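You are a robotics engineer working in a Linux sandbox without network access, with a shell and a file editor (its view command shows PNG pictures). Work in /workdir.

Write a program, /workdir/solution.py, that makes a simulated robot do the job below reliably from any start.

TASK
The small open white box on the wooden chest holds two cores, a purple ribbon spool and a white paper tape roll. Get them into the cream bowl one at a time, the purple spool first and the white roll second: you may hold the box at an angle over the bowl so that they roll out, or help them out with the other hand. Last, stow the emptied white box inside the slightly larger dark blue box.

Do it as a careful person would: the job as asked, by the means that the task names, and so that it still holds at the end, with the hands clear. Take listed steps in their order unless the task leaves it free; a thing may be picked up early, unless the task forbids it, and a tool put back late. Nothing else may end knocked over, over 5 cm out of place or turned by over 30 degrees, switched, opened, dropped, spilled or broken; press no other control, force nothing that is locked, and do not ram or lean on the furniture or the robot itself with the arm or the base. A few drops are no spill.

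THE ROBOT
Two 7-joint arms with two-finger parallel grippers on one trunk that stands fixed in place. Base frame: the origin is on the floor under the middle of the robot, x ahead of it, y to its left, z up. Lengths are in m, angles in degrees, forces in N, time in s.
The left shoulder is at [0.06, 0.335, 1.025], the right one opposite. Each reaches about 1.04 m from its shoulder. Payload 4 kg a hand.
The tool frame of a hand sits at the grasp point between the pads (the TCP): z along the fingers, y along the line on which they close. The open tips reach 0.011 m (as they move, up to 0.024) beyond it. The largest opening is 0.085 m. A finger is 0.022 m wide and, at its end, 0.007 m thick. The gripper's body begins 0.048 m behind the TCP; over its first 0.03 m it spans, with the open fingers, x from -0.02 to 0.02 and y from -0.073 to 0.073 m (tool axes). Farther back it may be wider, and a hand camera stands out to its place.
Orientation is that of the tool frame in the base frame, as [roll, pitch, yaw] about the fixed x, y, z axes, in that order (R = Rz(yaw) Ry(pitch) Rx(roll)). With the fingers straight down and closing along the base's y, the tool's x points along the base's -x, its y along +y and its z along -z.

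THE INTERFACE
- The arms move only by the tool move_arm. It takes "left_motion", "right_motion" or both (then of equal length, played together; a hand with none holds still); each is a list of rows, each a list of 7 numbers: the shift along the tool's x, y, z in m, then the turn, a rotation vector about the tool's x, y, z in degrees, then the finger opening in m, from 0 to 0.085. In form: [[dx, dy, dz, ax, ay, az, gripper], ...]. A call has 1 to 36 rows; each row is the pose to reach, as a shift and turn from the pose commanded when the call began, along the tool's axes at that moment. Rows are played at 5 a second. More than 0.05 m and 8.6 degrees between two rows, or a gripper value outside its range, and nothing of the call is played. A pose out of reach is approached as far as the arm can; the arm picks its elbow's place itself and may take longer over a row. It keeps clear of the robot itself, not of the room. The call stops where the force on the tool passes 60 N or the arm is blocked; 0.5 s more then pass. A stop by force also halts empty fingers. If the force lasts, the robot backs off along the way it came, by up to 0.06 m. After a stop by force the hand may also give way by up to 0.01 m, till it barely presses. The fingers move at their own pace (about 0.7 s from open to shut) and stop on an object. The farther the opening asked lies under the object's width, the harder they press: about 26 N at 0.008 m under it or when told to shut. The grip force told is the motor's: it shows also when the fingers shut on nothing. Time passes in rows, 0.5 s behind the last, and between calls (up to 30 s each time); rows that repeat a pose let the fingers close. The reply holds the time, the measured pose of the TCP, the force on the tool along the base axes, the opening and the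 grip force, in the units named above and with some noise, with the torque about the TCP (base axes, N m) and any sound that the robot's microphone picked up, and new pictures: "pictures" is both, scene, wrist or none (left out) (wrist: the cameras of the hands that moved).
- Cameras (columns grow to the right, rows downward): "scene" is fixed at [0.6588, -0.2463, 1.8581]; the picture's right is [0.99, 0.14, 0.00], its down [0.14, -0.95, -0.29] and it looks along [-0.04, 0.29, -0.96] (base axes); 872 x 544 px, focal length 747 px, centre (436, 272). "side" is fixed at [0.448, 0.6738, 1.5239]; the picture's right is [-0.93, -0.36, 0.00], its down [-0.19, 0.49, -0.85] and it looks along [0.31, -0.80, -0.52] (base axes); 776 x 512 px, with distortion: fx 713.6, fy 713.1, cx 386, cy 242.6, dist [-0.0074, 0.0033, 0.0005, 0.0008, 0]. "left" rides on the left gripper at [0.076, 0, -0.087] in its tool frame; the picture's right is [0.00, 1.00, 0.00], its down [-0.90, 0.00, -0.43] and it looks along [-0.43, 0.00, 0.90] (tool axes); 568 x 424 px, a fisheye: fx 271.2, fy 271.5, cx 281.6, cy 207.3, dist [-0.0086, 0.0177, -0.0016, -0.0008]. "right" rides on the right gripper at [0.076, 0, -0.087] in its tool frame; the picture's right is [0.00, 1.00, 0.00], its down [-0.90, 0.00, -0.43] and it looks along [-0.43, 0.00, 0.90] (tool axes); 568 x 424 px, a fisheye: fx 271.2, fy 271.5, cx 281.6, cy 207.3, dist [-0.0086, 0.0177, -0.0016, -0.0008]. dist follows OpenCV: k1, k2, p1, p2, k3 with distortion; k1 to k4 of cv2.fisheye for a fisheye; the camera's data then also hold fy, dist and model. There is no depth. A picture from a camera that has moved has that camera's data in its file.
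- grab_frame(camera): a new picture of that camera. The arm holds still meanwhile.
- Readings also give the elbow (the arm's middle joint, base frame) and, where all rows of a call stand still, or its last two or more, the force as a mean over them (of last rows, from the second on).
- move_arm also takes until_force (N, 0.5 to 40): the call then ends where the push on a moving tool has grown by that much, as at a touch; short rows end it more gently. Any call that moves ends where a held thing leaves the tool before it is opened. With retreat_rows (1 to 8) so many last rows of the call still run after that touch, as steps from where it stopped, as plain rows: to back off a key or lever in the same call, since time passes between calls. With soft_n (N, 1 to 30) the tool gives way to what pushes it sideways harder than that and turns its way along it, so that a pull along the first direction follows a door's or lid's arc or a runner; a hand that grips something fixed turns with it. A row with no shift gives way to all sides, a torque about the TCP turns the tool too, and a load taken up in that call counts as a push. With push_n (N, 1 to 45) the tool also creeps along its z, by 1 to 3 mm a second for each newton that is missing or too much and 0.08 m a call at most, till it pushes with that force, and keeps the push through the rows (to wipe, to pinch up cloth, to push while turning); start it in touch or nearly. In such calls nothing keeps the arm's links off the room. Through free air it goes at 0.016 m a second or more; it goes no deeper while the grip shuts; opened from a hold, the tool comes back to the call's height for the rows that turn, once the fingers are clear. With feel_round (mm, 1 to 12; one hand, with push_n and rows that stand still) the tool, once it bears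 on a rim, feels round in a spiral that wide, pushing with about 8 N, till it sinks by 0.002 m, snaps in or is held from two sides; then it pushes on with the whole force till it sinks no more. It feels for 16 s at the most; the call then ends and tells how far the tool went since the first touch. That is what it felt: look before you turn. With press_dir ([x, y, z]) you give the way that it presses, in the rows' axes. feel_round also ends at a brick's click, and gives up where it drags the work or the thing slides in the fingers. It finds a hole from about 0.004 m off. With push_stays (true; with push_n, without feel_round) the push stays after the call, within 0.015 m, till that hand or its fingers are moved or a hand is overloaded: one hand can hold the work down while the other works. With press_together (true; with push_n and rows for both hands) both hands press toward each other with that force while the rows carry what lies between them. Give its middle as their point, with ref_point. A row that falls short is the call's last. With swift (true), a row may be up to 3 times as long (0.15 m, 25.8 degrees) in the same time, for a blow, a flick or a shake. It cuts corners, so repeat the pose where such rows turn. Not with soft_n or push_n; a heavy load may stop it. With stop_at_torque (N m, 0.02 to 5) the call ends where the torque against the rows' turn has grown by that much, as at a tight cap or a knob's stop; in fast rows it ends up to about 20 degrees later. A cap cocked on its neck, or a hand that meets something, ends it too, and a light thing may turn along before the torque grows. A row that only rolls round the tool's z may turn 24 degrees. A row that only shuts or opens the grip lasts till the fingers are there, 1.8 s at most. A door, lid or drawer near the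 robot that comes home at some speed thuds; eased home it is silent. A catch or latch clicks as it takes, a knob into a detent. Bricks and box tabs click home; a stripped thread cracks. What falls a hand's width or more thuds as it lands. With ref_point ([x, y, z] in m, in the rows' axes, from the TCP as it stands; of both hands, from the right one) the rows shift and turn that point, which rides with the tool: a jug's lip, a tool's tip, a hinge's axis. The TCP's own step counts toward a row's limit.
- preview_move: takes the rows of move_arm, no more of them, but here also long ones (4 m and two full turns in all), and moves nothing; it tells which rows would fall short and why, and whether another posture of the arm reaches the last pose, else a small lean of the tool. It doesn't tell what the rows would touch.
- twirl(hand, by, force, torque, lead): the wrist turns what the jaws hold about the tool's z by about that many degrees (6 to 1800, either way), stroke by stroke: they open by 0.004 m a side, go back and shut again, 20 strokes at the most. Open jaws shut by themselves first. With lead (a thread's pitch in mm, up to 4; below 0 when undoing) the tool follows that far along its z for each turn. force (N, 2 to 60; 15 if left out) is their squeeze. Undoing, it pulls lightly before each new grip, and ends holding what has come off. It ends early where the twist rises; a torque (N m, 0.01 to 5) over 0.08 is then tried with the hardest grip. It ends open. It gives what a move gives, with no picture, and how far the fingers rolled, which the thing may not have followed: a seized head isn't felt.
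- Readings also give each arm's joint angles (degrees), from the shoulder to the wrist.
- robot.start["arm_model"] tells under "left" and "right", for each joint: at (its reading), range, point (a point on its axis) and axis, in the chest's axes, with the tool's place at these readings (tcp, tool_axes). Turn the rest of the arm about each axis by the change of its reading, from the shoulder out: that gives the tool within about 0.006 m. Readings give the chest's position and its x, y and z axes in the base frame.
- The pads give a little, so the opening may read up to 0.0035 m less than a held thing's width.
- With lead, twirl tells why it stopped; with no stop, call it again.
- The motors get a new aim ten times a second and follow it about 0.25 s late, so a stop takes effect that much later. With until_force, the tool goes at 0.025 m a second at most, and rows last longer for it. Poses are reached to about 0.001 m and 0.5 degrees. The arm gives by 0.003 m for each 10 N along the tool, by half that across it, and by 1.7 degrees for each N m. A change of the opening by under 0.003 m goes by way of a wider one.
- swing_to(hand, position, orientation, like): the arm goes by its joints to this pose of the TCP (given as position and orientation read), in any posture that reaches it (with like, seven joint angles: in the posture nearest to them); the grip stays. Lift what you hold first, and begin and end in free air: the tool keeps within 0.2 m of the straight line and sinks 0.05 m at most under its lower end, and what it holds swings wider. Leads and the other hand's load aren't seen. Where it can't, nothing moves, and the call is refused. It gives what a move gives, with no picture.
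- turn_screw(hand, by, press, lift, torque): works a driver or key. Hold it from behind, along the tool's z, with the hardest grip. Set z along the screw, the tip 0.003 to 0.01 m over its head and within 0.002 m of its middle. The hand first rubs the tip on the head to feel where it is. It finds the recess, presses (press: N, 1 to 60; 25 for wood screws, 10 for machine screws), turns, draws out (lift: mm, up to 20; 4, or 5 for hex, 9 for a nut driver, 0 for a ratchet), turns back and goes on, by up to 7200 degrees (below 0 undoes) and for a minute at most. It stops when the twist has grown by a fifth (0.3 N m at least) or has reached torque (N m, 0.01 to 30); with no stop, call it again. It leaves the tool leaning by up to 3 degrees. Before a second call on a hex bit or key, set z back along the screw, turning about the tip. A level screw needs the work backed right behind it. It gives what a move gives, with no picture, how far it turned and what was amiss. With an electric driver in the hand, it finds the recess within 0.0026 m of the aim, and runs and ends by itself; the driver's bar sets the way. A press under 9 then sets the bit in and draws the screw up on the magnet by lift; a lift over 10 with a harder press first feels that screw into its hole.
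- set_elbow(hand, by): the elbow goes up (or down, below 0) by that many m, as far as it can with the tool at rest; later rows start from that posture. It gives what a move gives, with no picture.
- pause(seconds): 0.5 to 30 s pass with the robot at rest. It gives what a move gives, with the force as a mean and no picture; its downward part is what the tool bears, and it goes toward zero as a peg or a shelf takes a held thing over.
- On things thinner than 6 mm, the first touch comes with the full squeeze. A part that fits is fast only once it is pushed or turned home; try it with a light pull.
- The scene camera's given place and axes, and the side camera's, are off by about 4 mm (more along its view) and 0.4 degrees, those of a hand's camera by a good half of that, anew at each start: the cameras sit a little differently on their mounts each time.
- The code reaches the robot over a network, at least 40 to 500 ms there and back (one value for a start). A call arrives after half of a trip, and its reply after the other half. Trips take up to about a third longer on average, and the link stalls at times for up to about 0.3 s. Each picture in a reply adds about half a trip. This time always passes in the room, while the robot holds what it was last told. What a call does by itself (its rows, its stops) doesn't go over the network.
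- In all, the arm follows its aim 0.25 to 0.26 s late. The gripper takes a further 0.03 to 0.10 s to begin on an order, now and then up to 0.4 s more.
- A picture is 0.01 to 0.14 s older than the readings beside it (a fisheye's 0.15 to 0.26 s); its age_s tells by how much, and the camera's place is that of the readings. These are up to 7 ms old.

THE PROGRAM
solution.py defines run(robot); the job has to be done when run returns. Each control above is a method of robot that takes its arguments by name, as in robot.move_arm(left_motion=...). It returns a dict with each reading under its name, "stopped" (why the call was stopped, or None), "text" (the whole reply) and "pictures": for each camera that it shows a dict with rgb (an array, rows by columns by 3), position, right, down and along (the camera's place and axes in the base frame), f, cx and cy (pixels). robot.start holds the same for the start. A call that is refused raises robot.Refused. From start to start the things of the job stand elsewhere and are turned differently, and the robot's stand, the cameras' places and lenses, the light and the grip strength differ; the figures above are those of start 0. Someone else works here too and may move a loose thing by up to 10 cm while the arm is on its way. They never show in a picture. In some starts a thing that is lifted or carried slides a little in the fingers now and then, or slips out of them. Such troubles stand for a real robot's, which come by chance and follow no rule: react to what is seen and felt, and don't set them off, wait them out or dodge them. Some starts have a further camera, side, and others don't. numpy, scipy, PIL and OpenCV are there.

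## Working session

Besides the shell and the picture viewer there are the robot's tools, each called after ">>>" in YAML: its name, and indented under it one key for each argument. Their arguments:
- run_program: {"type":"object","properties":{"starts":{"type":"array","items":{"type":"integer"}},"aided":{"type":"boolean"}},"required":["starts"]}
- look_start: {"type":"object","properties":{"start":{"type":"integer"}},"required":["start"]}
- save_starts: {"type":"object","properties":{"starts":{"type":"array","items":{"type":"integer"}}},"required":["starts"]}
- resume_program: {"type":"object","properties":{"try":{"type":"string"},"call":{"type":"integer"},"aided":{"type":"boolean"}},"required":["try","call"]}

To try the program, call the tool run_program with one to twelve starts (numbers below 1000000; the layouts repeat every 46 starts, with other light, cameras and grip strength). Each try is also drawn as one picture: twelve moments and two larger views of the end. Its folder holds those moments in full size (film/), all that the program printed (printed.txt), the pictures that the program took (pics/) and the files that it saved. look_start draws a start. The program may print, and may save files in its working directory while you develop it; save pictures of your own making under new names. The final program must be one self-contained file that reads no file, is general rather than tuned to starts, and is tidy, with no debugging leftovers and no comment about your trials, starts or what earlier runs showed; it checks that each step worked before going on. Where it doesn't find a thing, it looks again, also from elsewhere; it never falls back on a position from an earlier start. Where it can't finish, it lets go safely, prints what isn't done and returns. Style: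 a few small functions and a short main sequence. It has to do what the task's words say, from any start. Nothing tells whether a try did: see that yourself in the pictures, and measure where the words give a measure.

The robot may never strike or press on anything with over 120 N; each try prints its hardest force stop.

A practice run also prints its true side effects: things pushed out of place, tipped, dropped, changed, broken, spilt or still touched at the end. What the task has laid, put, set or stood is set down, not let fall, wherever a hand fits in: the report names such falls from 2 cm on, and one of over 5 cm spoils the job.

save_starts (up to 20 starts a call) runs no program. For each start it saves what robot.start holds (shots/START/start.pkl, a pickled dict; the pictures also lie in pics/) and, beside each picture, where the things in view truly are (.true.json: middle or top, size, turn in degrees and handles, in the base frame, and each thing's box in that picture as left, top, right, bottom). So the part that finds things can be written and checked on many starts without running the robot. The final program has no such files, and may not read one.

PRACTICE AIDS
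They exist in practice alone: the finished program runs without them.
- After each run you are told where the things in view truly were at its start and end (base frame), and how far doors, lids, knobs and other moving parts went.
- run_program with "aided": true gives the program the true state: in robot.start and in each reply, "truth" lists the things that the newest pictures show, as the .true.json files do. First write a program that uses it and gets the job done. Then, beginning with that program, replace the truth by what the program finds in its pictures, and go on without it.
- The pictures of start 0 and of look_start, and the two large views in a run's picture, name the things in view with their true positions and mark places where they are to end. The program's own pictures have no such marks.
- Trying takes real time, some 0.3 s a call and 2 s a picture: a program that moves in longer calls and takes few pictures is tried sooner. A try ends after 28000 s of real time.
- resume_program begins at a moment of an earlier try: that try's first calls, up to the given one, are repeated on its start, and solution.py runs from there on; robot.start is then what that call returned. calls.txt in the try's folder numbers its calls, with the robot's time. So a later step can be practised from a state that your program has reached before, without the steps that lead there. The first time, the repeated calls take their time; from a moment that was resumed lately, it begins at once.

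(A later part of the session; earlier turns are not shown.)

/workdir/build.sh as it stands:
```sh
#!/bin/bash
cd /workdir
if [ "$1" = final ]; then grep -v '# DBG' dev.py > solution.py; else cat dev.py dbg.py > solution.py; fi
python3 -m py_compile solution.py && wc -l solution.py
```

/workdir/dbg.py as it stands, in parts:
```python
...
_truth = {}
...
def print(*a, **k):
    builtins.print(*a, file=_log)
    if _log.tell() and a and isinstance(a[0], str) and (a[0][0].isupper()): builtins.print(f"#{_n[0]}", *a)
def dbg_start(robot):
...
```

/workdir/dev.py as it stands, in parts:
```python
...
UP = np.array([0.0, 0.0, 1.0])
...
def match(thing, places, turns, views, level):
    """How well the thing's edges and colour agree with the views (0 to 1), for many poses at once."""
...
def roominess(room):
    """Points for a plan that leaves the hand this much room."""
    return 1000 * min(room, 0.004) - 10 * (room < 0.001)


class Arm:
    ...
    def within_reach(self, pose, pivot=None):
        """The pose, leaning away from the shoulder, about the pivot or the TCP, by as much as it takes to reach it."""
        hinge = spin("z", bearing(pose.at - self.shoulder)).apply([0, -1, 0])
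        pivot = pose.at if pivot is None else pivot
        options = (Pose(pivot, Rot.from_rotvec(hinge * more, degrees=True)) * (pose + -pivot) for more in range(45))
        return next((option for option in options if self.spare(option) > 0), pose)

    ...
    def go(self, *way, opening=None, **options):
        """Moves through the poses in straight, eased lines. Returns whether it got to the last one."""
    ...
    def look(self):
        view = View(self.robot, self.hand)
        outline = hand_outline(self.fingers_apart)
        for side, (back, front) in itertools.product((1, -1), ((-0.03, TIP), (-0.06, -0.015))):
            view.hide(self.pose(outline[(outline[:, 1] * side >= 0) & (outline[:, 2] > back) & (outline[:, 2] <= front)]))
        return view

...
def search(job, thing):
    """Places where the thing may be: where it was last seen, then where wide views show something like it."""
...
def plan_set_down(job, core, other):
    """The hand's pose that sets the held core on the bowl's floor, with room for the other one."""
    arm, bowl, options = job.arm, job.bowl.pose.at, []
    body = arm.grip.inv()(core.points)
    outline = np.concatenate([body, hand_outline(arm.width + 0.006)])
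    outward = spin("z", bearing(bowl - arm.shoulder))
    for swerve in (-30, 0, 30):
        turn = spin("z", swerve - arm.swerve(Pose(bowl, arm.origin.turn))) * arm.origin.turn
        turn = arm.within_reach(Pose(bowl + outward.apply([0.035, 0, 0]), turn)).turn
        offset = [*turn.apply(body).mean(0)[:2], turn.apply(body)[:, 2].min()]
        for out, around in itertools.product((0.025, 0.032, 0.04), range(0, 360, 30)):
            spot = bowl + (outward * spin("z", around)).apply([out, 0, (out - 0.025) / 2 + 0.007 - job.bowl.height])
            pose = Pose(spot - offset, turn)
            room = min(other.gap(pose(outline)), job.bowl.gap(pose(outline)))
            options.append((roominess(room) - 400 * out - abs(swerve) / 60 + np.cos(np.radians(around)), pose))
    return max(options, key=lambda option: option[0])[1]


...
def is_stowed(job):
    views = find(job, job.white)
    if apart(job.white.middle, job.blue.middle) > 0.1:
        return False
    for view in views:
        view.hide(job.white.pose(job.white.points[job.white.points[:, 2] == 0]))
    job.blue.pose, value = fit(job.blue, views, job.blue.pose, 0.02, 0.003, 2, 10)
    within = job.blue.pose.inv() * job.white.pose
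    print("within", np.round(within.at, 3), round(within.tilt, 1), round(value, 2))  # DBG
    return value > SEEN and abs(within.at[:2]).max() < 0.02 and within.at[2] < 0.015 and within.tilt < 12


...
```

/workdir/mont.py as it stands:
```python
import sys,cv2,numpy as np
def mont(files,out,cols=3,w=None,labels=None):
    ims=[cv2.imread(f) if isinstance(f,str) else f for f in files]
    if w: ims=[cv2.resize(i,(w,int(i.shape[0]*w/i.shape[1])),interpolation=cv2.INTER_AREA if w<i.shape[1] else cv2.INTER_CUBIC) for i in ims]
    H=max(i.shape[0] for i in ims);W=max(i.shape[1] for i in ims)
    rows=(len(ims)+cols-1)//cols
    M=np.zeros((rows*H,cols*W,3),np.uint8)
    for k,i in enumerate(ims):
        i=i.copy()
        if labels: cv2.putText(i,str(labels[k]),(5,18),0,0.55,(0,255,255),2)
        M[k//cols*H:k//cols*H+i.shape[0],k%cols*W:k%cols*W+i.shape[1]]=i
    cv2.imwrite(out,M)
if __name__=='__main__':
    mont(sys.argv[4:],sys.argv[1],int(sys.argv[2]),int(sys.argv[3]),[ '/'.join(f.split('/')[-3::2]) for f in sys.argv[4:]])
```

```bash
cd /workdir && python3 - <<'EOF'
s = open('dev.py').read()
s = s.replace("roominess(room) - 200 * out", "roominess(room) - 400 * out")
s = s.replace("apply([out, 0, 0.007 - job.bowl.height])", "apply([out, 0, (out - 0.025) / 2 + 0.007 - job.bowl.height])")
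s = s.replace("within.at[2] < 0.008", "within.at[2] < 0.015")
open('dev.py','w').write(s)
EOF
./build.sh
```

```text
769 solution.py
```

>>> run_program:
  starts: [2,3,4,5,6,7,8,9,10,11,13,14]
  aided: true

```text
start 2: the program ran to its end; ended at 192 s after 78 calls; force stops 0; side effects: none; picture: runs/013_start2/film.png
truly, at the start (base frame, m): purple ribbon spool middle [0.667, 0.077, 0.88], turned 180.0 degrees; scrap bowl middle [0.653, -0.143, 0.888], turned -1.0 degrees; white tape roll middle [0.618, 0.028, 0.872], turned 180.0 degrees; small white gift box middle [0.64, 0.05, 0.894], turned 180.0 degrees; small blue gift box middle [0.951, -0.012, 0.907], turned 118.0 degrees; heat press power key middle [0.618, 0.25, 0.88], slid to -0.0 (shut 0.0, open 0.002)
truly, at the end (base frame, m): purple ribbon spool middle [0.673, -0.163, 0.88], turned -141.0 degrees; scrap bowl middle [0.653, -0.143, 0.888], turned -1.0 degrees; white tape roll middle [0.628, -0.136, 0.872], turned -170.0 degrees; small white gift box middle [0.943, -0.01, 0.916], turned -151.0 degrees; small blue gift box middle [0.945, -0.013, 0.906], turned 125.0 degrees; heat press power key middle [0.618, 0.25, 0.88], slid to -0.0 (shut 0.0, open 0.002); red wrapping cloth middle [0.705, -0.402, 0.863], its own corners [[0.544, -0.235, 0.862], [0.54, -0.54, 0.866], [0.846, -0.557, 0.864], [0.852, -0.252, 0.863]], 100% lying open; felted pressing board middle [0.703, -0.4, 0.856], turned -90.0 degrees
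truly, parts that move: heat press power key slides from 0 (shut) to 2 (open) mm: -0 at the start, -0 to -0 on the way, -0 at the end; top paper chest drawer slides from 0 (shut) to 453 (open) mm: 0 at the start, 0 to 0 on the way, 0 at the end; heat press lid turns from 0 (shut) to 55 (open) degrees: 54.9 at the start, 54.9 to 54.9 on the way, 54.9 at the end; second paper chest drawer slides from 0 (shut) to 453 (open) mm: 0 at the start, 0 to 0 on the way, 0 at the end
#78 Done.

start 3: the program ran to its end; ended at 189 s after 78 calls; force stops 0; side effects: none; picture: runs/013_start3/film.png
truly, at the start (base frame, m): purple ribbon spool middle [0.717, 0.127, 0.88], turned 180.0 degrees; scrap bowl middle [0.692, -0.079, 0.888], turned -81.0 degrees; white tape roll middle [0.668, 0.078, 0.872], turned 180.0 degrees; small white gift box middle [0.69, 0.1, 0.894], turned 180.0 degrees; small blue gift box middle [0.903, -0.06, 0.916], turned -138.0 degrees
truly, at the end (base frame, m): purple ribbon spool middle [0.712, -0.094, 0.88], turned 117.0 degrees; scrap bowl middle [0.692, -0.079, 0.888], turned -81.0 degrees; white tape roll middle [0.67, -0.065, 0.872], turned 115.0 degrees; small white gift box middle [0.896, -0.064, 0.914], turned -137.0 degrees; small blue gift box middle [0.901, -0.058, 0.915], turned -139.0 degrees; heat press power key middle [0.668, 0.3, 0.88], slid to -0.0 (shut 0.0, open 0.002)
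truly, parts that move: heat press power key slides from 0 (shut) to 2 (open) mm: -0 at the start, -0 to -0 on the way, -0 at the end; top paper chest drawer slides from 0 (shut) to 453 (open) mm: 0 at the start, 0 to 0 on the way, 0 at the end; heat press lid turns from 0 (shut) to 55 (open) degrees: 54.9 at the start, 54.9 to 54.9 on the way, 54.9 at the end; second paper chest drawer slides from 0 (shut) to 453 (open) mm: 0 at the start, 0 to 0 on the way, 0 at the end; iron heat dial turns from 0 (shut) to 270 (open) degrees: 0 at the start, 0 to 0 on the way, 0 at the end
#78 Done.

start 4: the program ran to its end; ended at 198 s after 81 calls; force stops 0; side effects: none; picture: runs/013_start4/film.png
truly, at the start (base frame, m): purple ribbon spool middle [0.667, 0.077, 0.88], turned 180.0 degrees; scrap bowl middle [0.694, -0.123, 0.888], turned -3.0 degrees; white tape roll middle [0.618, 0.028, 0.872], turned 180.0 degrees; small white gift box middle [0.64, 0.05, 0.894], turned 180.0 degrees; small blue gift box middle [0.922, -0.037, 0.908], turned -130.0 degrees; heat press power key middle [0.617, 0.25, 0.88], slid to -0.0 (shut 0.0, open 0.002)
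truly, at the end (base frame, m): purple ribbon spool middle [0.713, -0.144, 0.88], turned 105.0 degrees; scrap bowl middle [0.694, -0.123, 0.888], turned -3.0 degrees; white tape roll middle [0.691, -0.098, 0.872], turned -154.0 degrees; small white gift box middle [0.921, -0.039, 0.908], turned 140.0 degrees; small blue gift box middle [0.916, -0.04, 0.905], turned -129.0 degrees; heat press power key middle [0.617, 0.25, 0.88], slid to -0.0 (shut 0.0, open 0.002); red wrapping cloth middle [0.705, -0.402, 0.863], its own corners [[0.544, -0.235, 0.862], [0.54, -0.539, 0.866], [0.847, -0.556, 0.864], [0.852, -0.252, 0.863]], 100% lying open; felted pressing board middle [0.703, -0.4, 0.856], turned -90.0 degrees
truly, parts that move: heat press power key slides from 0 (shut) to 2 (open) mm: -0 at the start, -0 to -0 on the way, -0 at the end; top paper chest drawer slides from 0 (shut) to 453 (open) mm: 0 at the start, 0 to 0 on the way, 0 at the end; heat press lid turns from 0 (shut) to 55 (open) degrees: 54.9 at the start, 54.9 to 54.9 on the way, 54.9 at the end; second paper chest drawer slides from 0 (shut) to 453 (open) mm: 0 at the start, 0 to 0 on the way, 0 at the end
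#81 Done.

start 5: the program ran to its end; ended at 223 s after 78 calls; force stops 0; side effects: none; picture: runs/013_start5/film.png
truly, at the start (base frame, m): purple ribbon spool middle [0.667, 0.127, 0.88], turned 180.0 degrees; scrap bowl middle [0.64, -0.09, 0.888], turned -180.0 degrees; white tape roll middle [0.618, 0.078, 0.872], turned 180.0 degrees; small white gift box middle [0.64, 0.1, 0.894], turned 180.0 degrees; small blue gift box middle [0.847, -0.063, 0.907], turned 67.0 degrees; heat press power key middle [0.617, 0.3, 0.88], slid to -0.0 (shut 0.0, open 0.002)
truly, at the end (base frame, m): purple ribbon spool middle [0.667, -0.109, 0.88], turned -151.0 degrees; scrap bowl middle [0.64, -0.09, 0.888], turned 180.0 degrees; white tape roll middle [0.626, -0.079, 0.872], turned -158.0 degrees; small white gift box middle [0.845, -0.059, 0.902], turned 156.0 degrees; small blue gift box middle [0.846, -0.067, 0.903], turned 68.0 degrees; heat press power key middle [0.617, 0.3, 0.88], slid to -0.0 (shut 0.0, open 0.002); red wrapping cloth middle [0.705, -0.352, 0.863], its own corners [[0.544, -0.185, 0.862], [0.54, -0.489, 0.866], [0.847, -0.506, 0.864], [0.852, -0.202, 0.863]], 100% lying open; felted pressing board middle [0.703, -0.35, 0.856], turned -90.0 degrees
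truly, parts that move: heat press power key slides from 0 (shut) to 2 (open) mm: -0 at the start, -0 to -0 on the way, -0 at the end; top paper chest drawer slides from 0 (shut) to 453 (open) mm: 0 at the start, 0 to 0 on the way, 0 at the end; heat press lid turns from 0 (shut) to 55 (open) degrees: 54.9 at the start, 54.9 to 54.9 on the way, 54.9 at the end; second paper chest drawer slides from 0 (shut) to 453 (open) mm: 0 at the start, 0 to 0 on the way, 0 at the end; iron heat dial turns from 0 (shut) to 270 (open) degrees: 0 at the start, 0 to 0 on the way, 0 at the end
#78 Done.

start 6: the program ran to its end; ended at 201 s after 77 calls; force stops 0; side effects: none; picture: runs/013_start6/film.png
truly, at the start (base frame, m): purple ribbon spool middle [0.667, 0.127, 0.88], turned 180.0 degrees; scrap bowl middle [0.604, -0.094, 0.888], turned 178.0 degrees; white tape roll middle [0.618, 0.078, 0.872], turned 180.0 degrees; small white gift box middle [0.64, 0.1, 0.894], turned 180.0 degrees; small blue gift box middle [0.878, 0.041, 0.906], turned 35.0 degrees; heat press power key middle [0.618, 0.3, 0.88], slid to -0.0 (shut 0.0, open 0.002)
truly, at the end (base frame, m): purple ribbon spool middle [0.621, -0.111, 0.88], turned 112.0 degrees; scrap bowl middle [0.603, -0.093, 0.888], turned 178.0 degrees; white tape roll middle [0.584, -0.077, 0.872], turned 120.0 degrees; small white gift box middle [0.876, 0.049, 0.905], turned 126.0 degrees; small blue gift box middle [0.875, 0.041, 0.904], turned 36.0 degrees; heat press power key middle [0.618, 0.3, 0.88], slid to -0.0 (shut 0.0, open 0.002); red wrapping cloth middle [0.705, -0.352, 0.863], its own corners [[0.544, -0.185, 0.862], [0.54, -0.49, 0.866], [0.846, -0.507, 0.864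], [0.852, -0.202, 0.863]], 100% lying open; felted pressing board middle [0.703, -0.35, 0.856], turned -90.0 degrees
truly, parts that move: heat press power key slides from 0 (shut) to 2 (open) mm: -0 at the start, -0 to -0 on the way, -0 at the end; top paper chest drawer slides from 0 (shut) to 453 (open) mm: 0 at the start, 0 to 0 on the way, 0 at the end; heat press lid turns from 0 (shut) to 55 (open) degrees: 54.9 at the start, 54.9 to 54.9 on the way, 54.9 at the end; second paper chest drawer slides from 0 (shut) to 453 (open) mm: 0 at the start, 0 to 0 on the way, 0 at the end
#77 Done.

start 7: the program ran to its end; ended at 181 s after 77 calls; force stops 0; side effects: none; picture: runs/013_start7/film.png
truly, at the start (base frame, m): purple ribbon spool middle [0.717, 0.177, 0.88], turned 180.0 degrees; scrap bowl middle [0.725, -0.014, 0.888], turned -172.0 degrees; white tape roll middle [0.668, 0.128, 0.872], turned 180.0 degrees; small white gift box middle [0.69, 0.15, 0.894], turned 180.0 degrees; small blue gift box middle [0.955, 0.009, 0.906], turned 4.0 degrees; heat press power key middle [0.667, 0.35, 0.88], slid to -0.0 (shut 0.0, open 0.002)
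truly, at the end (base frame, m): purple ribbon spool middle [0.749, -0.037, 0.88], turned 107.0 degrees; scrap bowl middle [0.725, -0.013, 0.888], turned -172.0 degrees; white tape roll middle [0.728, 0.011, 0.872], turned 166.0 degrees; small white gift box middle [0.958, 0.005, 0.905], turned -169.0 degrees; small blue gift box middle [0.948, 0.008, 0.905], turned 12.0 degrees; heat press power key middle [0.667, 0.35, 0.88], slid to -0.0 (shut 0.0, open 0.002)
truly, parts that move: heat press power key slides from 0 (shut) to 2 (open) mm: -0 at the start, -0 to -0 on the way, -0 at the end; top paper chest drawer slides from 0 (shut) to 453 (open) mm: 0 at the start, 0 to 0 on the way, 0 at the end; heat press lid turns from 0 (shut) to 55 (open) degrees: 54.9 at the start, 54.9 to 54.9 on the way, 54.9 at the end; second paper chest drawer slides from 0 (shut) to 453 (open) mm: 0 at the start, 0 to 0 on the way, 0 at the end; iron heat dial turns from 0 (shut) to 270 (open) degrees: 0 at the start, 0 to 0 on the way, 0 at the end
#77 Done.

start 8: the program ran to its end; ended at 256 s after 96 calls; force stops 0; side effects: none; picture: runs/013_start8/film.png
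truly, at the start (base frame, m): purple ribbon spool middle [0.667, 0.077, 0.88], turned 180.0 degrees; scrap bowl middle [0.632, -0.13, 0.888], turned -85.0 degrees; white tape roll middle [0.618, 0.028, 0.872], turned 180.0 degrees; small white gift box middle [0.64, 0.05, 0.894], turned 180.0 degrees; small blue gift box middle [0.86, -0.076, 0.909], turned -52.0 degrees; heat press power key middle [0.618, 0.25, 0.88], slid to -0.0 (shut 0.0, open 0.002)
truly, at the end (base frame, m): purple ribbon spool middle [0.648, -0.151, 0.88], turned -151.0 degrees; scrap bowl middle [0.632, -0.129, 0.888], turned -85.0 degrees; white tape roll middle [0.624, -0.105, 0.872], turned 116.0 degrees; small white gift box middle [0.847, -0.075, 0.902], turned -140.0 degrees; small blue gift box middle [0.854, -0.077, 0.903], turned -54.0 degrees; heat press power key middle [0.618, 0.25, 0.88], slid to -0.0 (shut 0.0, open 0.002); red wrapping cloth middle [0.705, -0.402, 0.863], its own corners [[0.544, -0.235, 0.862], [0.54, -0.54, 0.866], [0.846, -0.557, 0.864], [0.852, -0.252, 0.863]], 100% lying open; felted pressing board middle [0.703, -0.4, 0.856], turned -90.0 degrees
truly, parts that move: heat press power key slides from 0 (shut) to 2 (open) mm: -0 at the start, -0 to -0 on the way, -0 at the end; top paper chest drawer slides from 0 (shut) to 453 (open) mm: 0 at the start, 0 to 0 on the way, 0 at the end; heat press lid turns from 0 (shut) to 55 (open) degrees: 54.9 at the start, 54.9 to 54.9 on the way, 54.9 at the end; second paper chest drawer slides from 0 (shut) to 453 (open) mm: 0 at the start, 0 to 0 on the way, 0 at the end; iron heat dial turns from 0 (shut) to 270 (open) degrees: 0 at the start, 0 to 0 on the way, 0 at the end
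#18 Trouble: the fingers met something on their way to the purple spool
#27 Trouble: the fingers met something on their way to the purple spool
#96 Done.

start 9: the program ran to its end; ended at 186 s after 78 calls; force stops 0; side effects: none; picture: runs/013_start9/film.png
truly, at the start (base frame, m): purple ribbon spool middle [0.667, 0.127, 0.88], turned 180.0 degrees; scrap bowl middle [0.64, -0.09, 0.888], turned 180.0 degrees; white tape roll middle [0.618, 0.078, 0.872], turned 180.0 degrees; small white gift box middle [0.64, 0.1, 0.894], turned 180.0 degrees; small blue gift box middle [0.891, -0.074, 0.91], turned 106.0 degrees; heat press power key middle [0.618, 0.3, 0.88], slid to -0.0 (shut 0.0, open 0.002); red wrapping cloth middle [0.705, -0.352, 0.863], its own corners [[0.544, -0.185, 0.862], [0.54, -0.49, 0.866], [0.846, -0.507, 0.864], [0.852, -0.202, 0.863]], 100% lying open; felted pressing board middle [0.703, -0.35, 0.856], turned -90.0 degrees
truly, at the end (base frame, m): purple ribbon spool middle [0.656, -0.108, 0.88], turned 113.0 degrees; scrap bowl middle [0.638, -0.089, 0.888], turned -180.0 degrees; white tape roll middle [0.616, -0.075, 0.872], turned 112.0 degrees; small white gift box middle [0.873, -0.067, 0.904], turned -152.0 degrees; small blue gift box middle [0.882, -0.072, 0.904], turned 118.0 degrees; heat press power key middle [0.618, 0.3, 0.88], slid to -0.0 (shut 0.0, open 0.002); red wrapping cloth middle [0.705, -0.352, 0.863], its own corners [[0.544, -0.185, 0.862], [0.54, -0.49, 0.866], [0.846, -0.507, 0.864], [0.852, -0.202, 0.863]], 100% lying open; felted pressing board middle [0.703, -0.35, 0.856], turned -90.0 degrees
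truly, parts that move: heat press power key slides from 0 (shut) to 2 (open) mm: -0 at the start, -0 to -0 on the way, -0 at the end; top paper chest drawer slides from 0 (shut) to 453 (open) mm: 0 at the start, 0 to 0 on the way, 0 at the end; heat press lid turns from 0 (shut) to 55 (open) degrees: 54.9 at the start, 54.9 to 54.9 on the way, 54.9 at the end; second paper chest drawer slides from 0 (shut) to 453 (open) mm: 0 at the start, 0 to 0 on the way, 0 at the end; iron heat dial turns from 0 (shut) to 270 (open) degrees: 0 at the start, 0 to 0 on the way, 0 at the end
#78 Done.

start 10: the program ran to its end; ended at 196 s after 77 calls; force stops 0; side effects: none; picture: runs/013_start10/film.png
truly, at the start (base frame, m): purple ribbon spool middle [0.667, 0.127, 0.88], turned 180.0 degrees; scrap bowl middle [0.651, -0.071, 0.888], turned 87.0 degrees; white tape roll middle [0.618, 0.078, 0.872], turned 180.0 degrees; small white gift box middle [0.64, 0.1, 0.894], turned 180.0 degrees; small blue gift box middle [0.922, 0.064, 0.906], turned -27.0 degrees; heat press power key middle [0.618, 0.3, 0.88], slid to -0.0 (shut 0.0, open 0.002)
truly, at the end (base frame, m): purple ribbon spool middle [0.669, -0.09, 0.88], turned 134.0 degrees; scrap bowl middle [0.651, -0.071, 0.888], turned 87.0 degrees; white tape roll middle [0.628, -0.058, 0.872], turned 172.0 degrees; small white gift box middle [0.921, 0.057, 0.913], turned 151.0 degrees; small blue gift box middle [0.919, 0.062, 0.905], turned -26.0 degrees; heat press power key middle [0.618, 0.3, 0.88], slid to -0.0 (shut 0.0, open 0.002); red wrapping cloth middle [0.705, -0.352, 0.863], its own corners [[0.544, -0.185, 0.862], [0.54, -0.49, 0.866], [0.846, -0.507, 0.864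], [0.852, -0.202, 0.863]], 100% lying open; felted pressing board middle [0.703, -0.35, 0.856], turned -90.0 degrees
truly, parts that move: heat press power key slides from 0 (shut) to 2 (open) mm: -0 at the start, -0 to -0 on the way, -0 at the end; top paper chest drawer slides from 0 (shut) to 453 (open) mm: 0 at the start, 0 to 0 on the way, 0 at the end; heat press lid turns from 0 (shut) to 55 (open) degrees: 54.9 at the start, 54.9 to 54.9 on the way, 54.9 at the end; second paper chest drawer slides from 0 (shut) to 453 (open) mm: 0 at the start, 0 to 0 on the way, 0 at the end
#77 Done.

start 11: the program ran to its end; ended at 200 s after 77 calls; force stops 0; side effects: none; picture: runs/013_start11/film.png
truly, at the start (base frame, m): purple ribbon spool middle [0.667, 0.177, 0.88], turned 180.0 degrees; scrap bowl middle [0.623, -0.035, 0.888], turned 5.0 degrees; white tape roll middle [0.618, 0.128, 0.872], turned 180.0 degrees; small white gift box middle [0.64, 0.15, 0.894], turned 180.0 degrees; small blue gift box middle [0.949, 0.018, 0.908], turned 144.0 degrees
truly, at the end (base frame, m): purple ribbon spool middle [0.644, -0.051, 0.88], turned 114.0 degrees; scrap bowl middle [0.622, -0.035, 0.888], turned 5.0 degrees; white tape roll middle [0.597, -0.03, 0.872], turned -165.0 degrees; small white gift box middle [0.912, 0.025, 0.913], turned 165.0 degrees; small blue gift box middle [0.909, 0.022, 0.91], turned 161.0 degrees; heat press power key middle [0.618, 0.35, 0.88], slid to -0.0 (shut 0.0, open 0.002); red wrapping cloth middle [0.705, -0.302, 0.863], its own corners [[0.544, -0.135, 0.862], [0.54, -0.44, 0.866], [0.846, -0.457, 0.864], [0.852, -0.152, 0.863]], 100% lying open; felted pressing board middle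 [0.703, -0.3, 0.856], turned -90.0 degrees
truly, parts that move: heat press power key slides from 0 (shut) to 2 (open) mm: -0 at the start, -0 to -0 on the way, -0 at the end; top paper chest drawer slides from 0 (shut) to 453 (open) mm: 0 at the start, 0 to 0 on the way, 0 at the end; heat press lid turns from 0 (shut) to 55 (open) degrees: 54.9 at the start, 54.9 to 54.9 on the way, 54.9 at the end; second paper chest drawer slides from 0 (shut) to 453 (open) mm: 0 at the start, 0 to 0 on the way, 0 at the end; iron heat dial turns from 0 (shut) to 270 (open) degrees: 0 at the start, 0 to 0 on the way, 0 at the end
#77 Done.

start 13: the program ran to its end; ended at 187 s after 78 calls; force stops 0; side effects: none; picture: runs/013_start13/film.png
truly, at the start (base frame, m): purple ribbon spool middle [0.667, 0.127, 0.88], turned 180.0 degrees; scrap bowl middle [0.642, -0.054, 0.888], turned -179.0 degrees; white tape roll middle [0.618, 0.078, 0.872], turned 180.0 degrees; small white gift box middle [0.64, 0.1, 0.894], turned 180.0 degrees; small blue gift box middle [0.867, -0.003, 0.907], turned 31.0 degrees; heat press power key middle [0.618, 0.3, 0.88], slid to -0.0 (shut 0.0, open 0.002)
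truly, at the end (base frame, m): purple ribbon spool middle [0.667, -0.068, 0.88], turned 116.0 degrees; scrap bowl middle [0.642, -0.054, 0.888], turned -179.0 degrees; white tape roll middle [0.618, -0.05, 0.872], turned -169.0 degrees; small white gift box middle [0.857, -0.003, 0.907], turned -149.0 degrees; small blue gift box middle [0.865, -0.003, 0.906], turned 30.0 degrees; heat press power key middle [0.618, 0.3, 0.88], slid to -0.0 (shut 0.0, open 0.002); red wrapping cloth middle [0.705, -0.352, 0.863], its own corners [[0.544, -0.185, 0.862], [0.54, -0.49, 0.866], [0.846, -0.507, 0.864], [0.852, -0.202, 0.863]], 100% lying open; felted pressing board middle [0.703, -0.35, 0.856], turned -90.0 degrees
truly, parts that move: heat press power key slides from 0 (shut) to 2 (open) mm: -0 at the start, -0 to -0 on the way, -0 at the end; top paper chest drawer slides from 0 (shut) to 453 (open) mm: 0 at the start, 0 to 0 on the way, 0 at the end; heat press lid turns from 0 (shut) to 55 (open) degrees: 54.9 at the start, 54.9 to 54.9 on the way, 54.9 at the end; second paper chest drawer slides from 0 (shut) to 453 (open) mm: 0 at the start, 0 to 0 on the way, 0 at the end; iron heat dial turns from 0 (shut) to 270 (open) degrees: 0 at the start, 0 to 0 on the way, 0 at the end
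#78 Done.

start 14: the program ran to its end; ended at 218 s after 95 calls; force stops 0; side effects: none; picture: runs/013_start14/film.png
truly, at the start (base frame, m): purple ribbon spool middle [0.667, 0.127, 0.88], turned 180.0 degrees; scrap bowl middle [0.64, -0.09, 0.888], turned 180.0 degrees; white tape roll middle [0.618, 0.078, 0.872], turned 180.0 degrees; small white gift box middle [0.64, 0.1, 0.894], turned 180.0 degrees; small blue gift box middle [0.891, 0.035, 0.905], turned -21.0 degrees; heat press power key middle [0.618, 0.3, 0.88], slid to -0.0 (shut 0.0, open 0.002); red wrapping cloth middle [0.705, -0.352, 0.863], its own corners [[0.544, -0.185, 0.862], [0.54, -0.49, 0.866], [0.846, -0.507, 0.864], [0.852, -0.202, 0.863]], 100% lying open; felted pressing board middle [0.703, -0.35, 0.856], turned -90.0 degrees
truly, at the end (base frame, m): purple ribbon spool middle [0.663, -0.106, 0.88], turned 111.0 degrees; scrap bowl middle [0.64, -0.09, 0.888], turned 180.0 degrees; white tape roll middle [0.62, -0.077, 0.872], turned 168.0 degrees; small white gift box middle [0.895, 0.032, 0.914], turned 160.0 degrees; small blue gift box middle [0.891, 0.035, 0.904], turned -21.0 degrees; heat press power key middle [0.618, 0.3, 0.88], slid to -0.0 (shut 0.0, open 0.002); red wrapping cloth middle [0.705, -0.352, 0.863], its own corners [[0.544, -0.185, 0.862], [0.54, -0.49, 0.866], [0.846, -0.507, 0.864], [0.852, -0.202, 0.863]], 100% lying open; felted pressing board middle [0.703, -0.35, 0.856], turned -90.0 degrees
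truly, parts that move: heat press power key slides from 0 (shut) to 2 (open) mm: -0 at the start, -0 to -0 on the way, -0 at the end; top paper chest drawer slides from 0 (shut) to 453 (open) mm: 0 at the start, 0 to 0 on the way, 0 at the end; heat press lid turns from 0 (shut) to 55 (open) degrees: 54.9 at the start, 54.9 to 54.9 on the way, 54.9 at the end; second paper chest drawer slides from 0 (shut) to 453 (open) mm: 0 at the start, 0 to 0 on the way, 0 at the end
#18 Trouble: the fingers met something on their way to the purple spool
#27 Trouble: the fingers met something on their way to the purple spool
#95 Done.
```

```bash
cd /workdir; for s in 11 9; do echo == $s; sed -n '/^stow/,$p' runs/013_start$s/log.txt | cut -c1-170 | grep -v 'confirm white\|o0.08'; done; for s in 8 14; do echo == $s; grep -A8 '^grip' runs/013_start$s/log.txt | grep 'grip\|confirm\|truth\| 4 \| 4$' | uniq | cut -c1-130 | head -12; done
```

```text
== 11
stow ('left', -1, 52, np.float64(0.015000000000000006), 0.032, array([-0.0012,  0.0039,  0.    ]), 18)
  fit#57 find/recognise blue box v0.71 [0.95  0.021 0.909] tilt 1.5 yaw -37 err [1 3 1] tilt* 1 yawerr -1.1
stow ('left', -1, 52, np.float64(0.015000000000000006), 0.032, array([0.0058, 0.0039, 0.    ]), 18)
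mv#58 t157.1 l [0.638 0.095 0.985] e[0 1 0] 0.3 F[-0.2, -0.4, -0.4] o0.0247 g0.1 j4:110 
mv#60 t162.1 l [0.638 0.096 0.926] e[ 0  1 -1] 0.2 F[-0.1, -0.2, 0.9] o0.0247 g0.0 j4:114 4
    truth#61 small white gift box [0.64, 0.154, 0.894] -180.0 0
mv#61 t163.9 l [0.638 0.096 0.926] e[ 0  1 -1] 0.2 F[0.5, 0.3, 0.2] o0.0027 g30.7 j4:114 
    truth#62 small white gift box [0.639, 0.154, 1.045] -180.0 0
mv#62 t166.3 l [0.638 0.096 1.078] e[-1  1  0] 0.3 F[0.4, 0.1, -0.6] o0.0027 g30.7 j4:102 
    truth#63 small white gift box [0.948, 0.11, 1.044] 143.0 2
mv#63 t169.6 l [0.911 0.065 1.076] e[-1  1 -2] 0.2 F[1.0, -0.1, -0.7] o0.0027 g30.8 j4:34 
  fit#64 stow/measure_load white box v0.53 [0.949 0.112 1.044] tilt 0.9 yaw -36 err [1 2 0] tilt* 2 yawerr 0.9
  fit#64 stow/confirm blue box v0.53 [0.95  0.019 0.909] tilt 1.5 yaw -36 err [1 1 1] tilt* 1 yawerr 0.4
  fit#64 stow/confirm blue box v0.53 [0.95  0.019 0.909] tilt 1.5 yaw -36 err [1 1 1] tilt* 1 yawerr 0.3
    truth#65 small white gift box [0.945, 0.019, 1.025] 143.0 3
mv#65 t173.6 l [ 0.908 -0.026  1.057] e[ 0  1 -1] 0.3 F[-1.0, -0.1, -0.8] o0.0027 g30.2 j4:30 
  fit#66 stow/measure_load white box v0.55 [0.947 0.02  1.024] tilt 3.7 yaw -35 err [ 2  1 -1] tilt* 3 yawerr 2.4
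mv#67 t175.9 l [ 0.907 -0.024  1.06 ] e[-1  0 -1] 0.4 F[-0.1, 0.6, -0.7] o0.0027 g30.4 j4:26 
    truth#68 small white gift box [0.946, 0.017, 0.966] 142.0 3
mv#68 t179.3 l [ 0.909 -0.026  1.001] e[ 0 -2 -1] 0.4 F[0.3, 0.0, -0.3] o0.0027 g30.3 j4:34 3
    truth#69 small white gift box [0.95, 0.02, 0.917] 142.0 12
mv#69 t182.0 l [ 0.917 -0.017  0.96 ] e[ 1 -1  1] 0.5 F[-1.0, -0.5, 1.3] o0.0027 g30.0 j4:31 3
short [ 0.001 -0.001  0.001]
    truth#71 small white gift box [0.948, 0.024, 0.91] 145.0 5
    truth#71 small blue gift box [0.942, 0.019, 0.907] 145.0 2
mv#71 t183.9 l [ 0.916 -0.017  0.96 ] e[ 0 -1  0] 0.1 F[0.5, -0.8, 0.5] o0.0064 g0.2 j4:31 
    truth#72 small white gift box [0.901, 0.033, 0.906] 165.0 2
    truth#72 small blue gift box [0.898, 0.027, 0.904] 165.0 1
mv#72 t185.9 l [ 0.915 -0.016  1.014] e[ 0  0 -1] 0.1 F[0.6, -0.7, 0.0] o0.0063 g0.1 j4:25 
    truth#73 small white gift box [0.903, 0.029, 0.906] 161.0 2
    truth#73 small blue gift box [0.901, 0.022, 0.904] 161.0 1
    truth#74 small white gift box [0.906, 0.022, 0.914] 165.0 4
    truth#74 small blue gift box [0.904, 0.019, 0.911] 162.0 5
  fit#76 find/recognise white box v0.32 [0.912 0.032 0.894] tilt 0.0 yaw -17 err [  5  11 -20] tilt* 4 yawerr -1.4
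  fit#76 find/recognise white box v0.45 [0.905 0.028 0.905] tilt 3.6 yaw -16 err [-2  7 -8] tilt* 4 yawerr 0.0
  fit#76 achieve/is_stowed blue box v0.41 [0.909 0.023 0.905] tilt 4.5 yaw -20 err [ 4  4 -5] tilt* 5 yawerr 0.3
within [-0.005  0.005 -0.01 ] 2.0 0.41
    truth#77 small white gift box [0.912, 0.025, 0.913] 165.0 5
    truth#77 small blue gift box [0.909, 0.022, 0.91] 161.0 2
Done.
== 9
stow ('right', -1, 34, np.float64(-0.0049999999999999975), 0.032, array([0.0134, 0.0059, 0.    ]), 37)
  fit#58 find/recognise blue box v0.58 [ 0.894 -0.071  0.904] tilt 5.4 yaw 16 err [ 3  3 -6] tilt* 5 yawerr -0.0
stow ('right', -1, 34, np.float64(3.469446951953614e-18), 0.032, array([0.0162, 0.0092, 0.    ]), 37)
mv#59 t149.7 r [0.626 0.044 0.988] e[0 2 2] 0.3 F[0.7, 0.3, 0.4] o0.0237 g0.1 j4:76 
mv#61 t153.8 r [0.629 0.045 0.931] e[2 1 1] 0.1 F[0.7, 0.2, 0.2] o0.0237 g0.1 j4:80 4
mv#62 t155.4 r [0.629 0.045 0.932] e[2 1 1] 0.1 F[-0.3, -0.2, 0.4] o0.0029 g22.8 j4:80 
    truth#63 small white gift box [0.638, 0.103, 1.042] -180.0 0
mv#63 t157.4 r [0.628 0.045 1.08 ] e[0 1 1] 0.1 F[0.3, -0.4, -1.5] o0.0029 g22.4 j4:64 
    truth#64 small white gift box [0.814, -0.015, 1.043] -164.0 5
mv#64 t160.0 r [ 0.816 -0.073  1.081] e[-1  3  3] 0.1 F[0.0, -1.0, -0.5] o0.0029 g22.3 j4:48 
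  fit#65 stow/measure_load white box v0.65 [ 0.816 -0.013  1.04 ] tilt 4.2 yaw 17 err [ 2  2 -3] tilt* 5 yawerr 0.9
  fit#65 stow/confirm blue box v0.50 [ 0.893 -0.069  0.904] tilt 5.4 yaw 16 err [ 2  5 -6] tilt* 5 yawerr -0.2
  fit#65 stow/confirm blue box v0.50 [ 0.893 -0.069  0.904] tilt 5.4 yaw 16 err [ 2  5 -6] tilt* 5 yawerr -0.2
    truth#66 small white gift box [0.881, -0.068, 1.025] -165.0 7
mv#66 t163.5 r [ 0.881 -0.126  1.063] e[1 3 2] 0.4 F[0.3, 0.9, -0.6] o0.0029 g23.0 j4:36 
  fit#67 stow/measure_load white box v0.66 [ 0.883 -0.066  1.021] tilt 5.9 yaw 15 err [ 2  2 -4] tilt* 7 yawerr 0.5
mv#68 t165.2 r [ 0.882 -0.129  1.064] e[0 2 2] 0.1 F[-1.1, -0.4, -0.5] o0.0029 g22.9 j4:34 
    truth#69 small white gift box [0.886, -0.07, 0.966] -164.0 7
mv#69 t168.4 r [ 0.887 -0.128  1.005] e[0 2 2] 0.1 F[-0.2, 0.2, -0.1] o0.0029 g22.2 j4:42 3
    truth#70 small white gift box [0.89, -0.067, 0.915] -164.0 13
    truth#70 small blue gift box [0.893, -0.069, 0.905] 106.0 1
mv#70 t171.0 r [ 0.888 -0.118  0.963] e[0 2 2] 0.2 F[0.5, -0.7, 1.5] o0.0029 g22.4 j4:46 3
short [0.001 0.002 0.002]
    truth#72 small white gift box [0.886, -0.064, 0.904] -164.0 6
mv#72 t172.3 r [ 0.888 -0.118  0.962] e[0 2 1] 0.4 F[0.4, -0.2, 0.5] o0.0075 g0.1 j4:47 
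mv#73 t174.1 r [ 0.886 -0.117  1.017] e[1 3 2] 0.4 F[0.0, -0.5, 1.0] o0.0075 g0.0 j4:41 
    truth#74 small white gift box [0.874, -0.068, 0.905] -159.0 6
    truth#74 small blue gift box [0.883, -0.073, 0.905] 111.0 2
    truth#76 small white gift box [0.87, -0.067, 0.906] -154.0 6
    truth#76 small blue gift box [0.88, -0.072, 0.906] 116.0 2
  fit#77 find/recognise white box v0.37 [ 0.873 -0.061  0.894] tilt 0.0 yaw 21 err [  2   6 -12] tilt* 6 yawerr -5.1
  fit#77 find/recognise white box v0.48 [ 0.871 -0.066  0.913] tilt 6.2 yaw 19 err [0 1 8] tilt* 6 yawerr -7.4
  fit#77 achieve/is_stowed blue box v0.42 [ 0.881 -0.07   0.903] tilt 4.7 yaw 26 err [ 0  1 -2] tilt* 2 yawerr -0.0
within [-0.006  0.011 -0.   ] 4.1 0.42
Done.
== 8
grip left 0.0013 0.026 0.0068 18 49
  fit#17 pick/confirm purple spool v0.72 [0.669 0.078 0.88 ] tilt 0.0 yaw 0 err [2 1 0] tilt* 0
mv#18 t56.0 l [0.676 0.062 0.957] e[ 2  1 55] 0.2 F[-0.1, -0.4, 0.8] o0.0187 g0.0 j4:55 4 stopped in row 2 (left hand): the force 
grip left 0.0021 0.022 0.0068 18 49
  fit#26 pick/confirm purple spool v0.73 [0.671 0.076 0.88 ] tilt 0.0 yaw 0 err [2 1 0] tilt* 0
mv#27 t80.3 l [0.676 0.057 0.956] e[ 1 -2 50] 0.5 F[-1.2, 0.8, 1.4] o0.0186 g0.1 j4:55 4 stopped in row 2 (left hand): the force o
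grip left 0.0014 0.022 0.0068 0 -66
  fit#35 pick/confirm purple spool v0.69 [0.672 0.069 0.88 ] tilt 0.0 yaw 0 err [ 0 -4  0] tilt* 0
mv#36 t111.4 l [0.652 0.07  0.907] e[-2  0  0] 0.6 F[0.8, 0.0, 0.4] o0.0194 g0.1 j4:46 4
    truth#38 purple ribbon spool [0.671, 0.069, 0.988] 170.0 1
    truth#39 purple ribbon spool [0.653, -0.151, 0.988] -139.0 17
grip left 0.0015 0.018 0.0122 0 22
== 14
grip left 0.0017 0.026 0.0068 18 40
  fit#17 pick/confirm purple spool v0.73 [0.67  0.126 0.88 ] tilt 0.0 yaw 0 err [ 3 -1  0] tilt* 0
mv#18 t50.5 l [0.673 0.108 0.925] e[-1 -1 23] 0.3 F[-0.2, 0.3, 0.3] o0.0187 g0.1 j4:68 4 stopped in row 3 (left hand): the force o
grip left 0.0013 0.026 0.0068 18 40
  fit#26 pick/confirm purple spool v0.69 [0.671 0.126 0.88 ] tilt 0.0 yaw 0 err [ 3 -1  0] tilt* 0
mv#27 t71.5 l [0.675 0.108 0.955] e[ 1 -1 53] 0.3 F[-0.4, 0.4, -0.8] o0.0188 g0.1 j4:64 4 stopped in row 2 (left hand): the force 
grip left 0.0013 0.026 0.0068 18 40
  fit#35 pick/confirm purple spool v0.72 [0.673 0.126 0.88 ] tilt 0.0 yaw 0 err [3 0 0] tilt* 0
mv#36 t95.2 l [0.674 0.109 0.903] e[-3  1  1] 0.2 F[-0.2, -0.4, 0.0] o0.0192 g0.0 j4:69 4
    truth#38 purple ribbon spool [0.673, 0.125, 0.993] 176.0 2
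    truth#39 purple ribbon spool [0.664, -0.106, 0.994] 124.0 14
grip left 0.001 0.022 0.0122 0 -22
```

```bash
cd /workdir && ls runs/013_start11/pics | grep png | tail -7 | tr '\n' ' '; ls runs/013_start11/film | tr '\n' ' '; cd runs/013_start11; python3 ../../mont.py ../../v/m.png 3 568 $(ls pics/*.png | tail -7 | sed -n '1p;4p;5p;6p;7p') $(ls film/* | tail -1); cd ../..; cat > t10.py <<'EOF'
import glob,re,numpy as np
E=[];C=[]
for f in sorted(glob.glob('runs/01[23]*/log.txt')):
    prev={}
    for l in open(f):
        m=re.match(r'mv#\d+ t\S+ (\w) \[.*?\] e\[(.*?)\]',l)
        if m and 'stopped' not in l:
            e=np.array(m[2].split(),float)
            if m[1] in prev and abs(e).max()<6: E.append(np.r_[prev[m[1]],e])
            prev[m[1]]=e
    c=[np.array(re.search(r'err \[(.*?)\]',l)[1].split(),float) for l in open(f) if 'pick/confirm' in l and 'box' not in l]
    print(f[5:-8], np.round(np.mean(c,0)[:2],1), end='; ')
E=np.array(E); print('\n',E[:,3:].mean(0),E[:,3:].std(0),[round(np.corrcoef(E[:,i],E[:,3+i])[0,1],2) for i in range(3)])
EOF
python3 t10.py
```

```text
075_left.png 077_left.png 083_left.png 086_left.png 090_left.png 095_left.png 097_left.png 00_0s.png 01_17s.png 02_24s.png 03_50s.png 04_64s.png 05_76s.png 06_100s.png 07_113s.png 08_125s.png 09_162s.png 10_184s.png 11_200s.png 012_start0 [ 0.  -0.5]; 012_start1 [0. 1.]; 012_start12 [1.5 3. ]; 012_start22 [0.7 2.7]; 013_start10 [ -7. -12.]; 013_start11 [0. 2.]; 013_start13 [ 1.  -0.5]; 013_start14 [ 2.5 -1. ]; 013_start2 [-0.5 -0.5]; 013_start3 [-0.5  1. ]; 013_start4 [-1.5 -1. ]; 013_start5 [ 2.  -0.5]; 013_start6 [1. 2.]; 013_start7 [ 0.  -0.5]; 013_start8 [ 1.8 -0.5]; 013_start9 [-1.  0.]; 
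 [ 0.03372244 -0.11932555  0.23216602] [1.0568308  1.01290125 1.22206385] [np.float64(0.52), np.float64(0.51), np.float64(0.62)]
```

View /workdir/v/m.png

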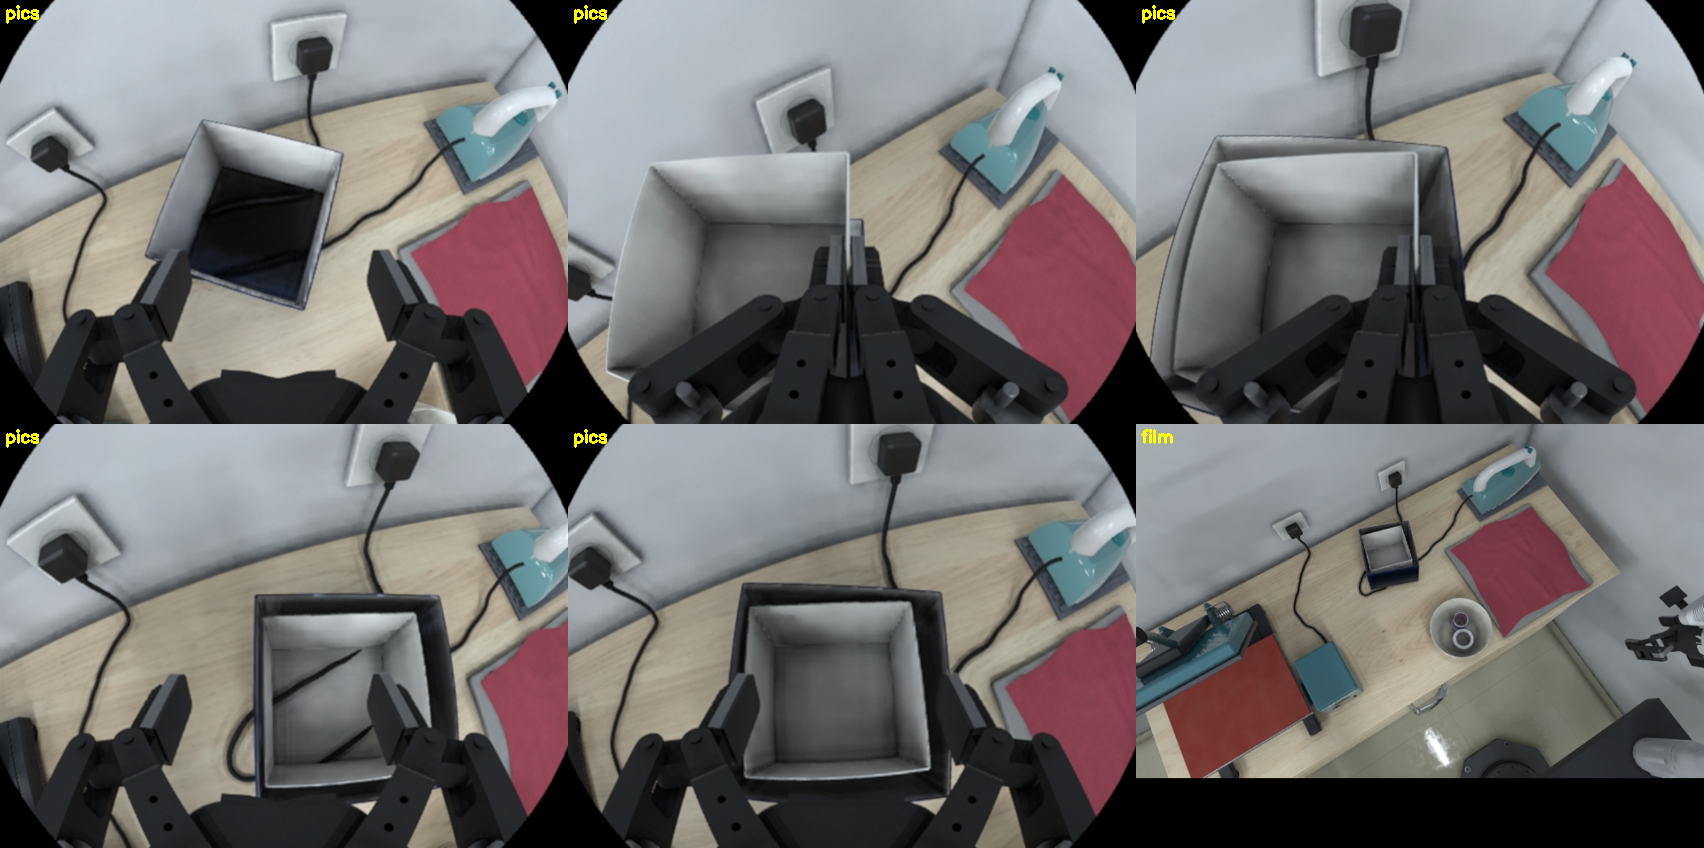

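```bash
cd /workdir && cat dev.py dbg.py > solution.py && cat >> solution.py <<'EOF'

def tell(tag):
    w, b = _truth["small white gift box"], _truth["small blue gift box"]
    print("T", tag, w["centre"], w["yaw"], w["tilt"], "|", b["centre"], b["yaw"], b["tilt"])
def run(robot):
    dbg_start(robot)
    arm = Arm(robot, "left"); arm.opening = 0
    arm.look(); tell("held")
    robot.pause(seconds=2); tell("held")
    arm.go(arm.aim, opening=0.0065); tell("open")
    for i in range(3):
        robot.pause(seconds=1); tell("wait")
    for i in range(4):
        arm.go(arm.within_reach(arm.aim + UP * 0.01)); tell("up")
    for i in range(3):
        robot.pause(seconds=5); tell("wait")
EOF
```

```text
(no output)
```

>>> resume_program:
  try: "013_start11"
  call: 69
  aided: true

```text
start 11: the program ran to its end; ended at 215 s after 13 calls; force stops 0; side effects: none; picture: runs/014_start11/film.png
truly, at the start (base frame, m): purple ribbon spool middle [0.667, 0.177, 0.88], turned 180.0 degrees; scrap bowl middle [0.623, -0.035, 0.888], turned 5.0 degrees; white tape roll middle [0.618, 0.128, 0.872], turned 180.0 degrees; small white gift box middle [0.64, 0.15, 0.894], turned 180.0 degrees; small blue gift box middle [0.949, 0.018, 0.908], turned 144.0 degrees
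truly, at the end (base frame, m): purple ribbon spool middle [0.644, -0.051, 0.88], turned 114.0 degrees; scrap bowl middle [0.622, -0.035, 0.888], turned 5.0 degrees; white tape roll middle [0.597, -0.03, 0.872], turned -165.0 degrees; small white gift box middle [0.941, 0.03, 0.907], turned 148.0 degrees; small blue gift box middle [0.937, 0.024, 0.906], turned 151.0 degrees; iron cord middle [0.957, -0.047, 0.864]; iron plug middle [1.088, -0.1, 0.98], turned -90.0 degrees; heat press plug middle [1.088, 0.22, 0.98], turned -90.0 degrees; heat press cord middle [0.95, 0.281, 0.866]; top paper chest drawer middle [0.735, 0.12, 0.731], slid to 0.0 (shut 0.0, open 0.453); red wrapping cloth middle [0.705, -0.302, 0.863], its own corners [[0.544, -0.135, 0.862], [0.54, -0.44, 0.866], [0.846, -0.457, 0.864], [0.852, -0.152, 0.863]], 100% lying open; felted pressing board middle [0.703, -0.3, 0.856], turned -90.0 degrees; iron heat dial middle [0.958, -0.425, 0.937], turned to 0.0 degrees (shut 0.0, open 270.0); iron middle [0.958, -0.44, 0.934], turned 90.0 degrees; silicone iron rest middle [0.958, -0.425, 0.854], turned -90.0 degrees
truly, parts that move: heat press power key slides from 0 (shut) to 2 (open) mm: -0 at the start, -0 to -0 on the way, -0 at the end; top paper chest drawer slides from 0 (shut) to 453 (open) mm: 0 at the start, 0 to 0 on the way, 0 at the end; heat press lid turns from 0 (shut) to 55 (open) degrees: 54.9 at the start, 54.9 to 54.9 on the way, 54.9 at the end; second paper chest drawer slides from 0 (shut) to 453 (open) mm: 0 at the start, 0 to 0 on the way, 0 at the end; iron heat dial turns from 0 (shut) to 270 (open) degrees: 0 at the start, 0 to 0 on the way, 0 at the end
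#1 T held [0.95, 0.02, 0.917] 142.0 12 | [0.951, 0.018, 0.906] 143.0 1
#2 T held [0.951, 0.02, 0.917] 142.0 12 | [0.951, 0.019, 0.906] 143.0 2
#3 T open [0.949, 0.024, 0.909] 144.0 4 | [0.944, 0.02, 0.906] 146.0 2
#4 T wait [0.942, 0.03, 0.906] 148.0 2 | [0.938, 0.025, 0.905] 150.0 1
#5 T wait [0.941, 0.031, 0.907] 148.0 2 | [0.937, 0.025, 0.905] 151.0 1
#6 T wait [0.941, 0.031, 0.907] 148.0 2 | [0.937, 0.025, 0.905] 151.0 1
#7 T up [0.941, 0.03, 0.907] 148.0 2 | [0.937, 0.024, 0.906] 151.0 1
#8 T up [0.941, 0.03, 0.907] 148.0 2 | [0.937, 0.024, 0.906] 151.0 1
#9 T up [0.941, 0.03, 0.907] 148.0 2 | [0.937, 0.024, 0.906] 151.0 1
#10 T up [0.941, 0.03, 0.907] 148.0 2 | [0.937, 0.024, 0.906] 151.0 1
#11 T wait [0.941, 0.03, 0.907] 148.0 2 | [0.937, 0.024, 0.906] 151.0 1
#12 T wait [0.941, 0.03, 0.907] 148.0 2 | [0.937, 0.024, 0.906] 151.0 1
#13 T wait [0.941, 0.03, 0.907] 148.0 2 | [0.937, 0.024, 0.906] 151.0 1
```

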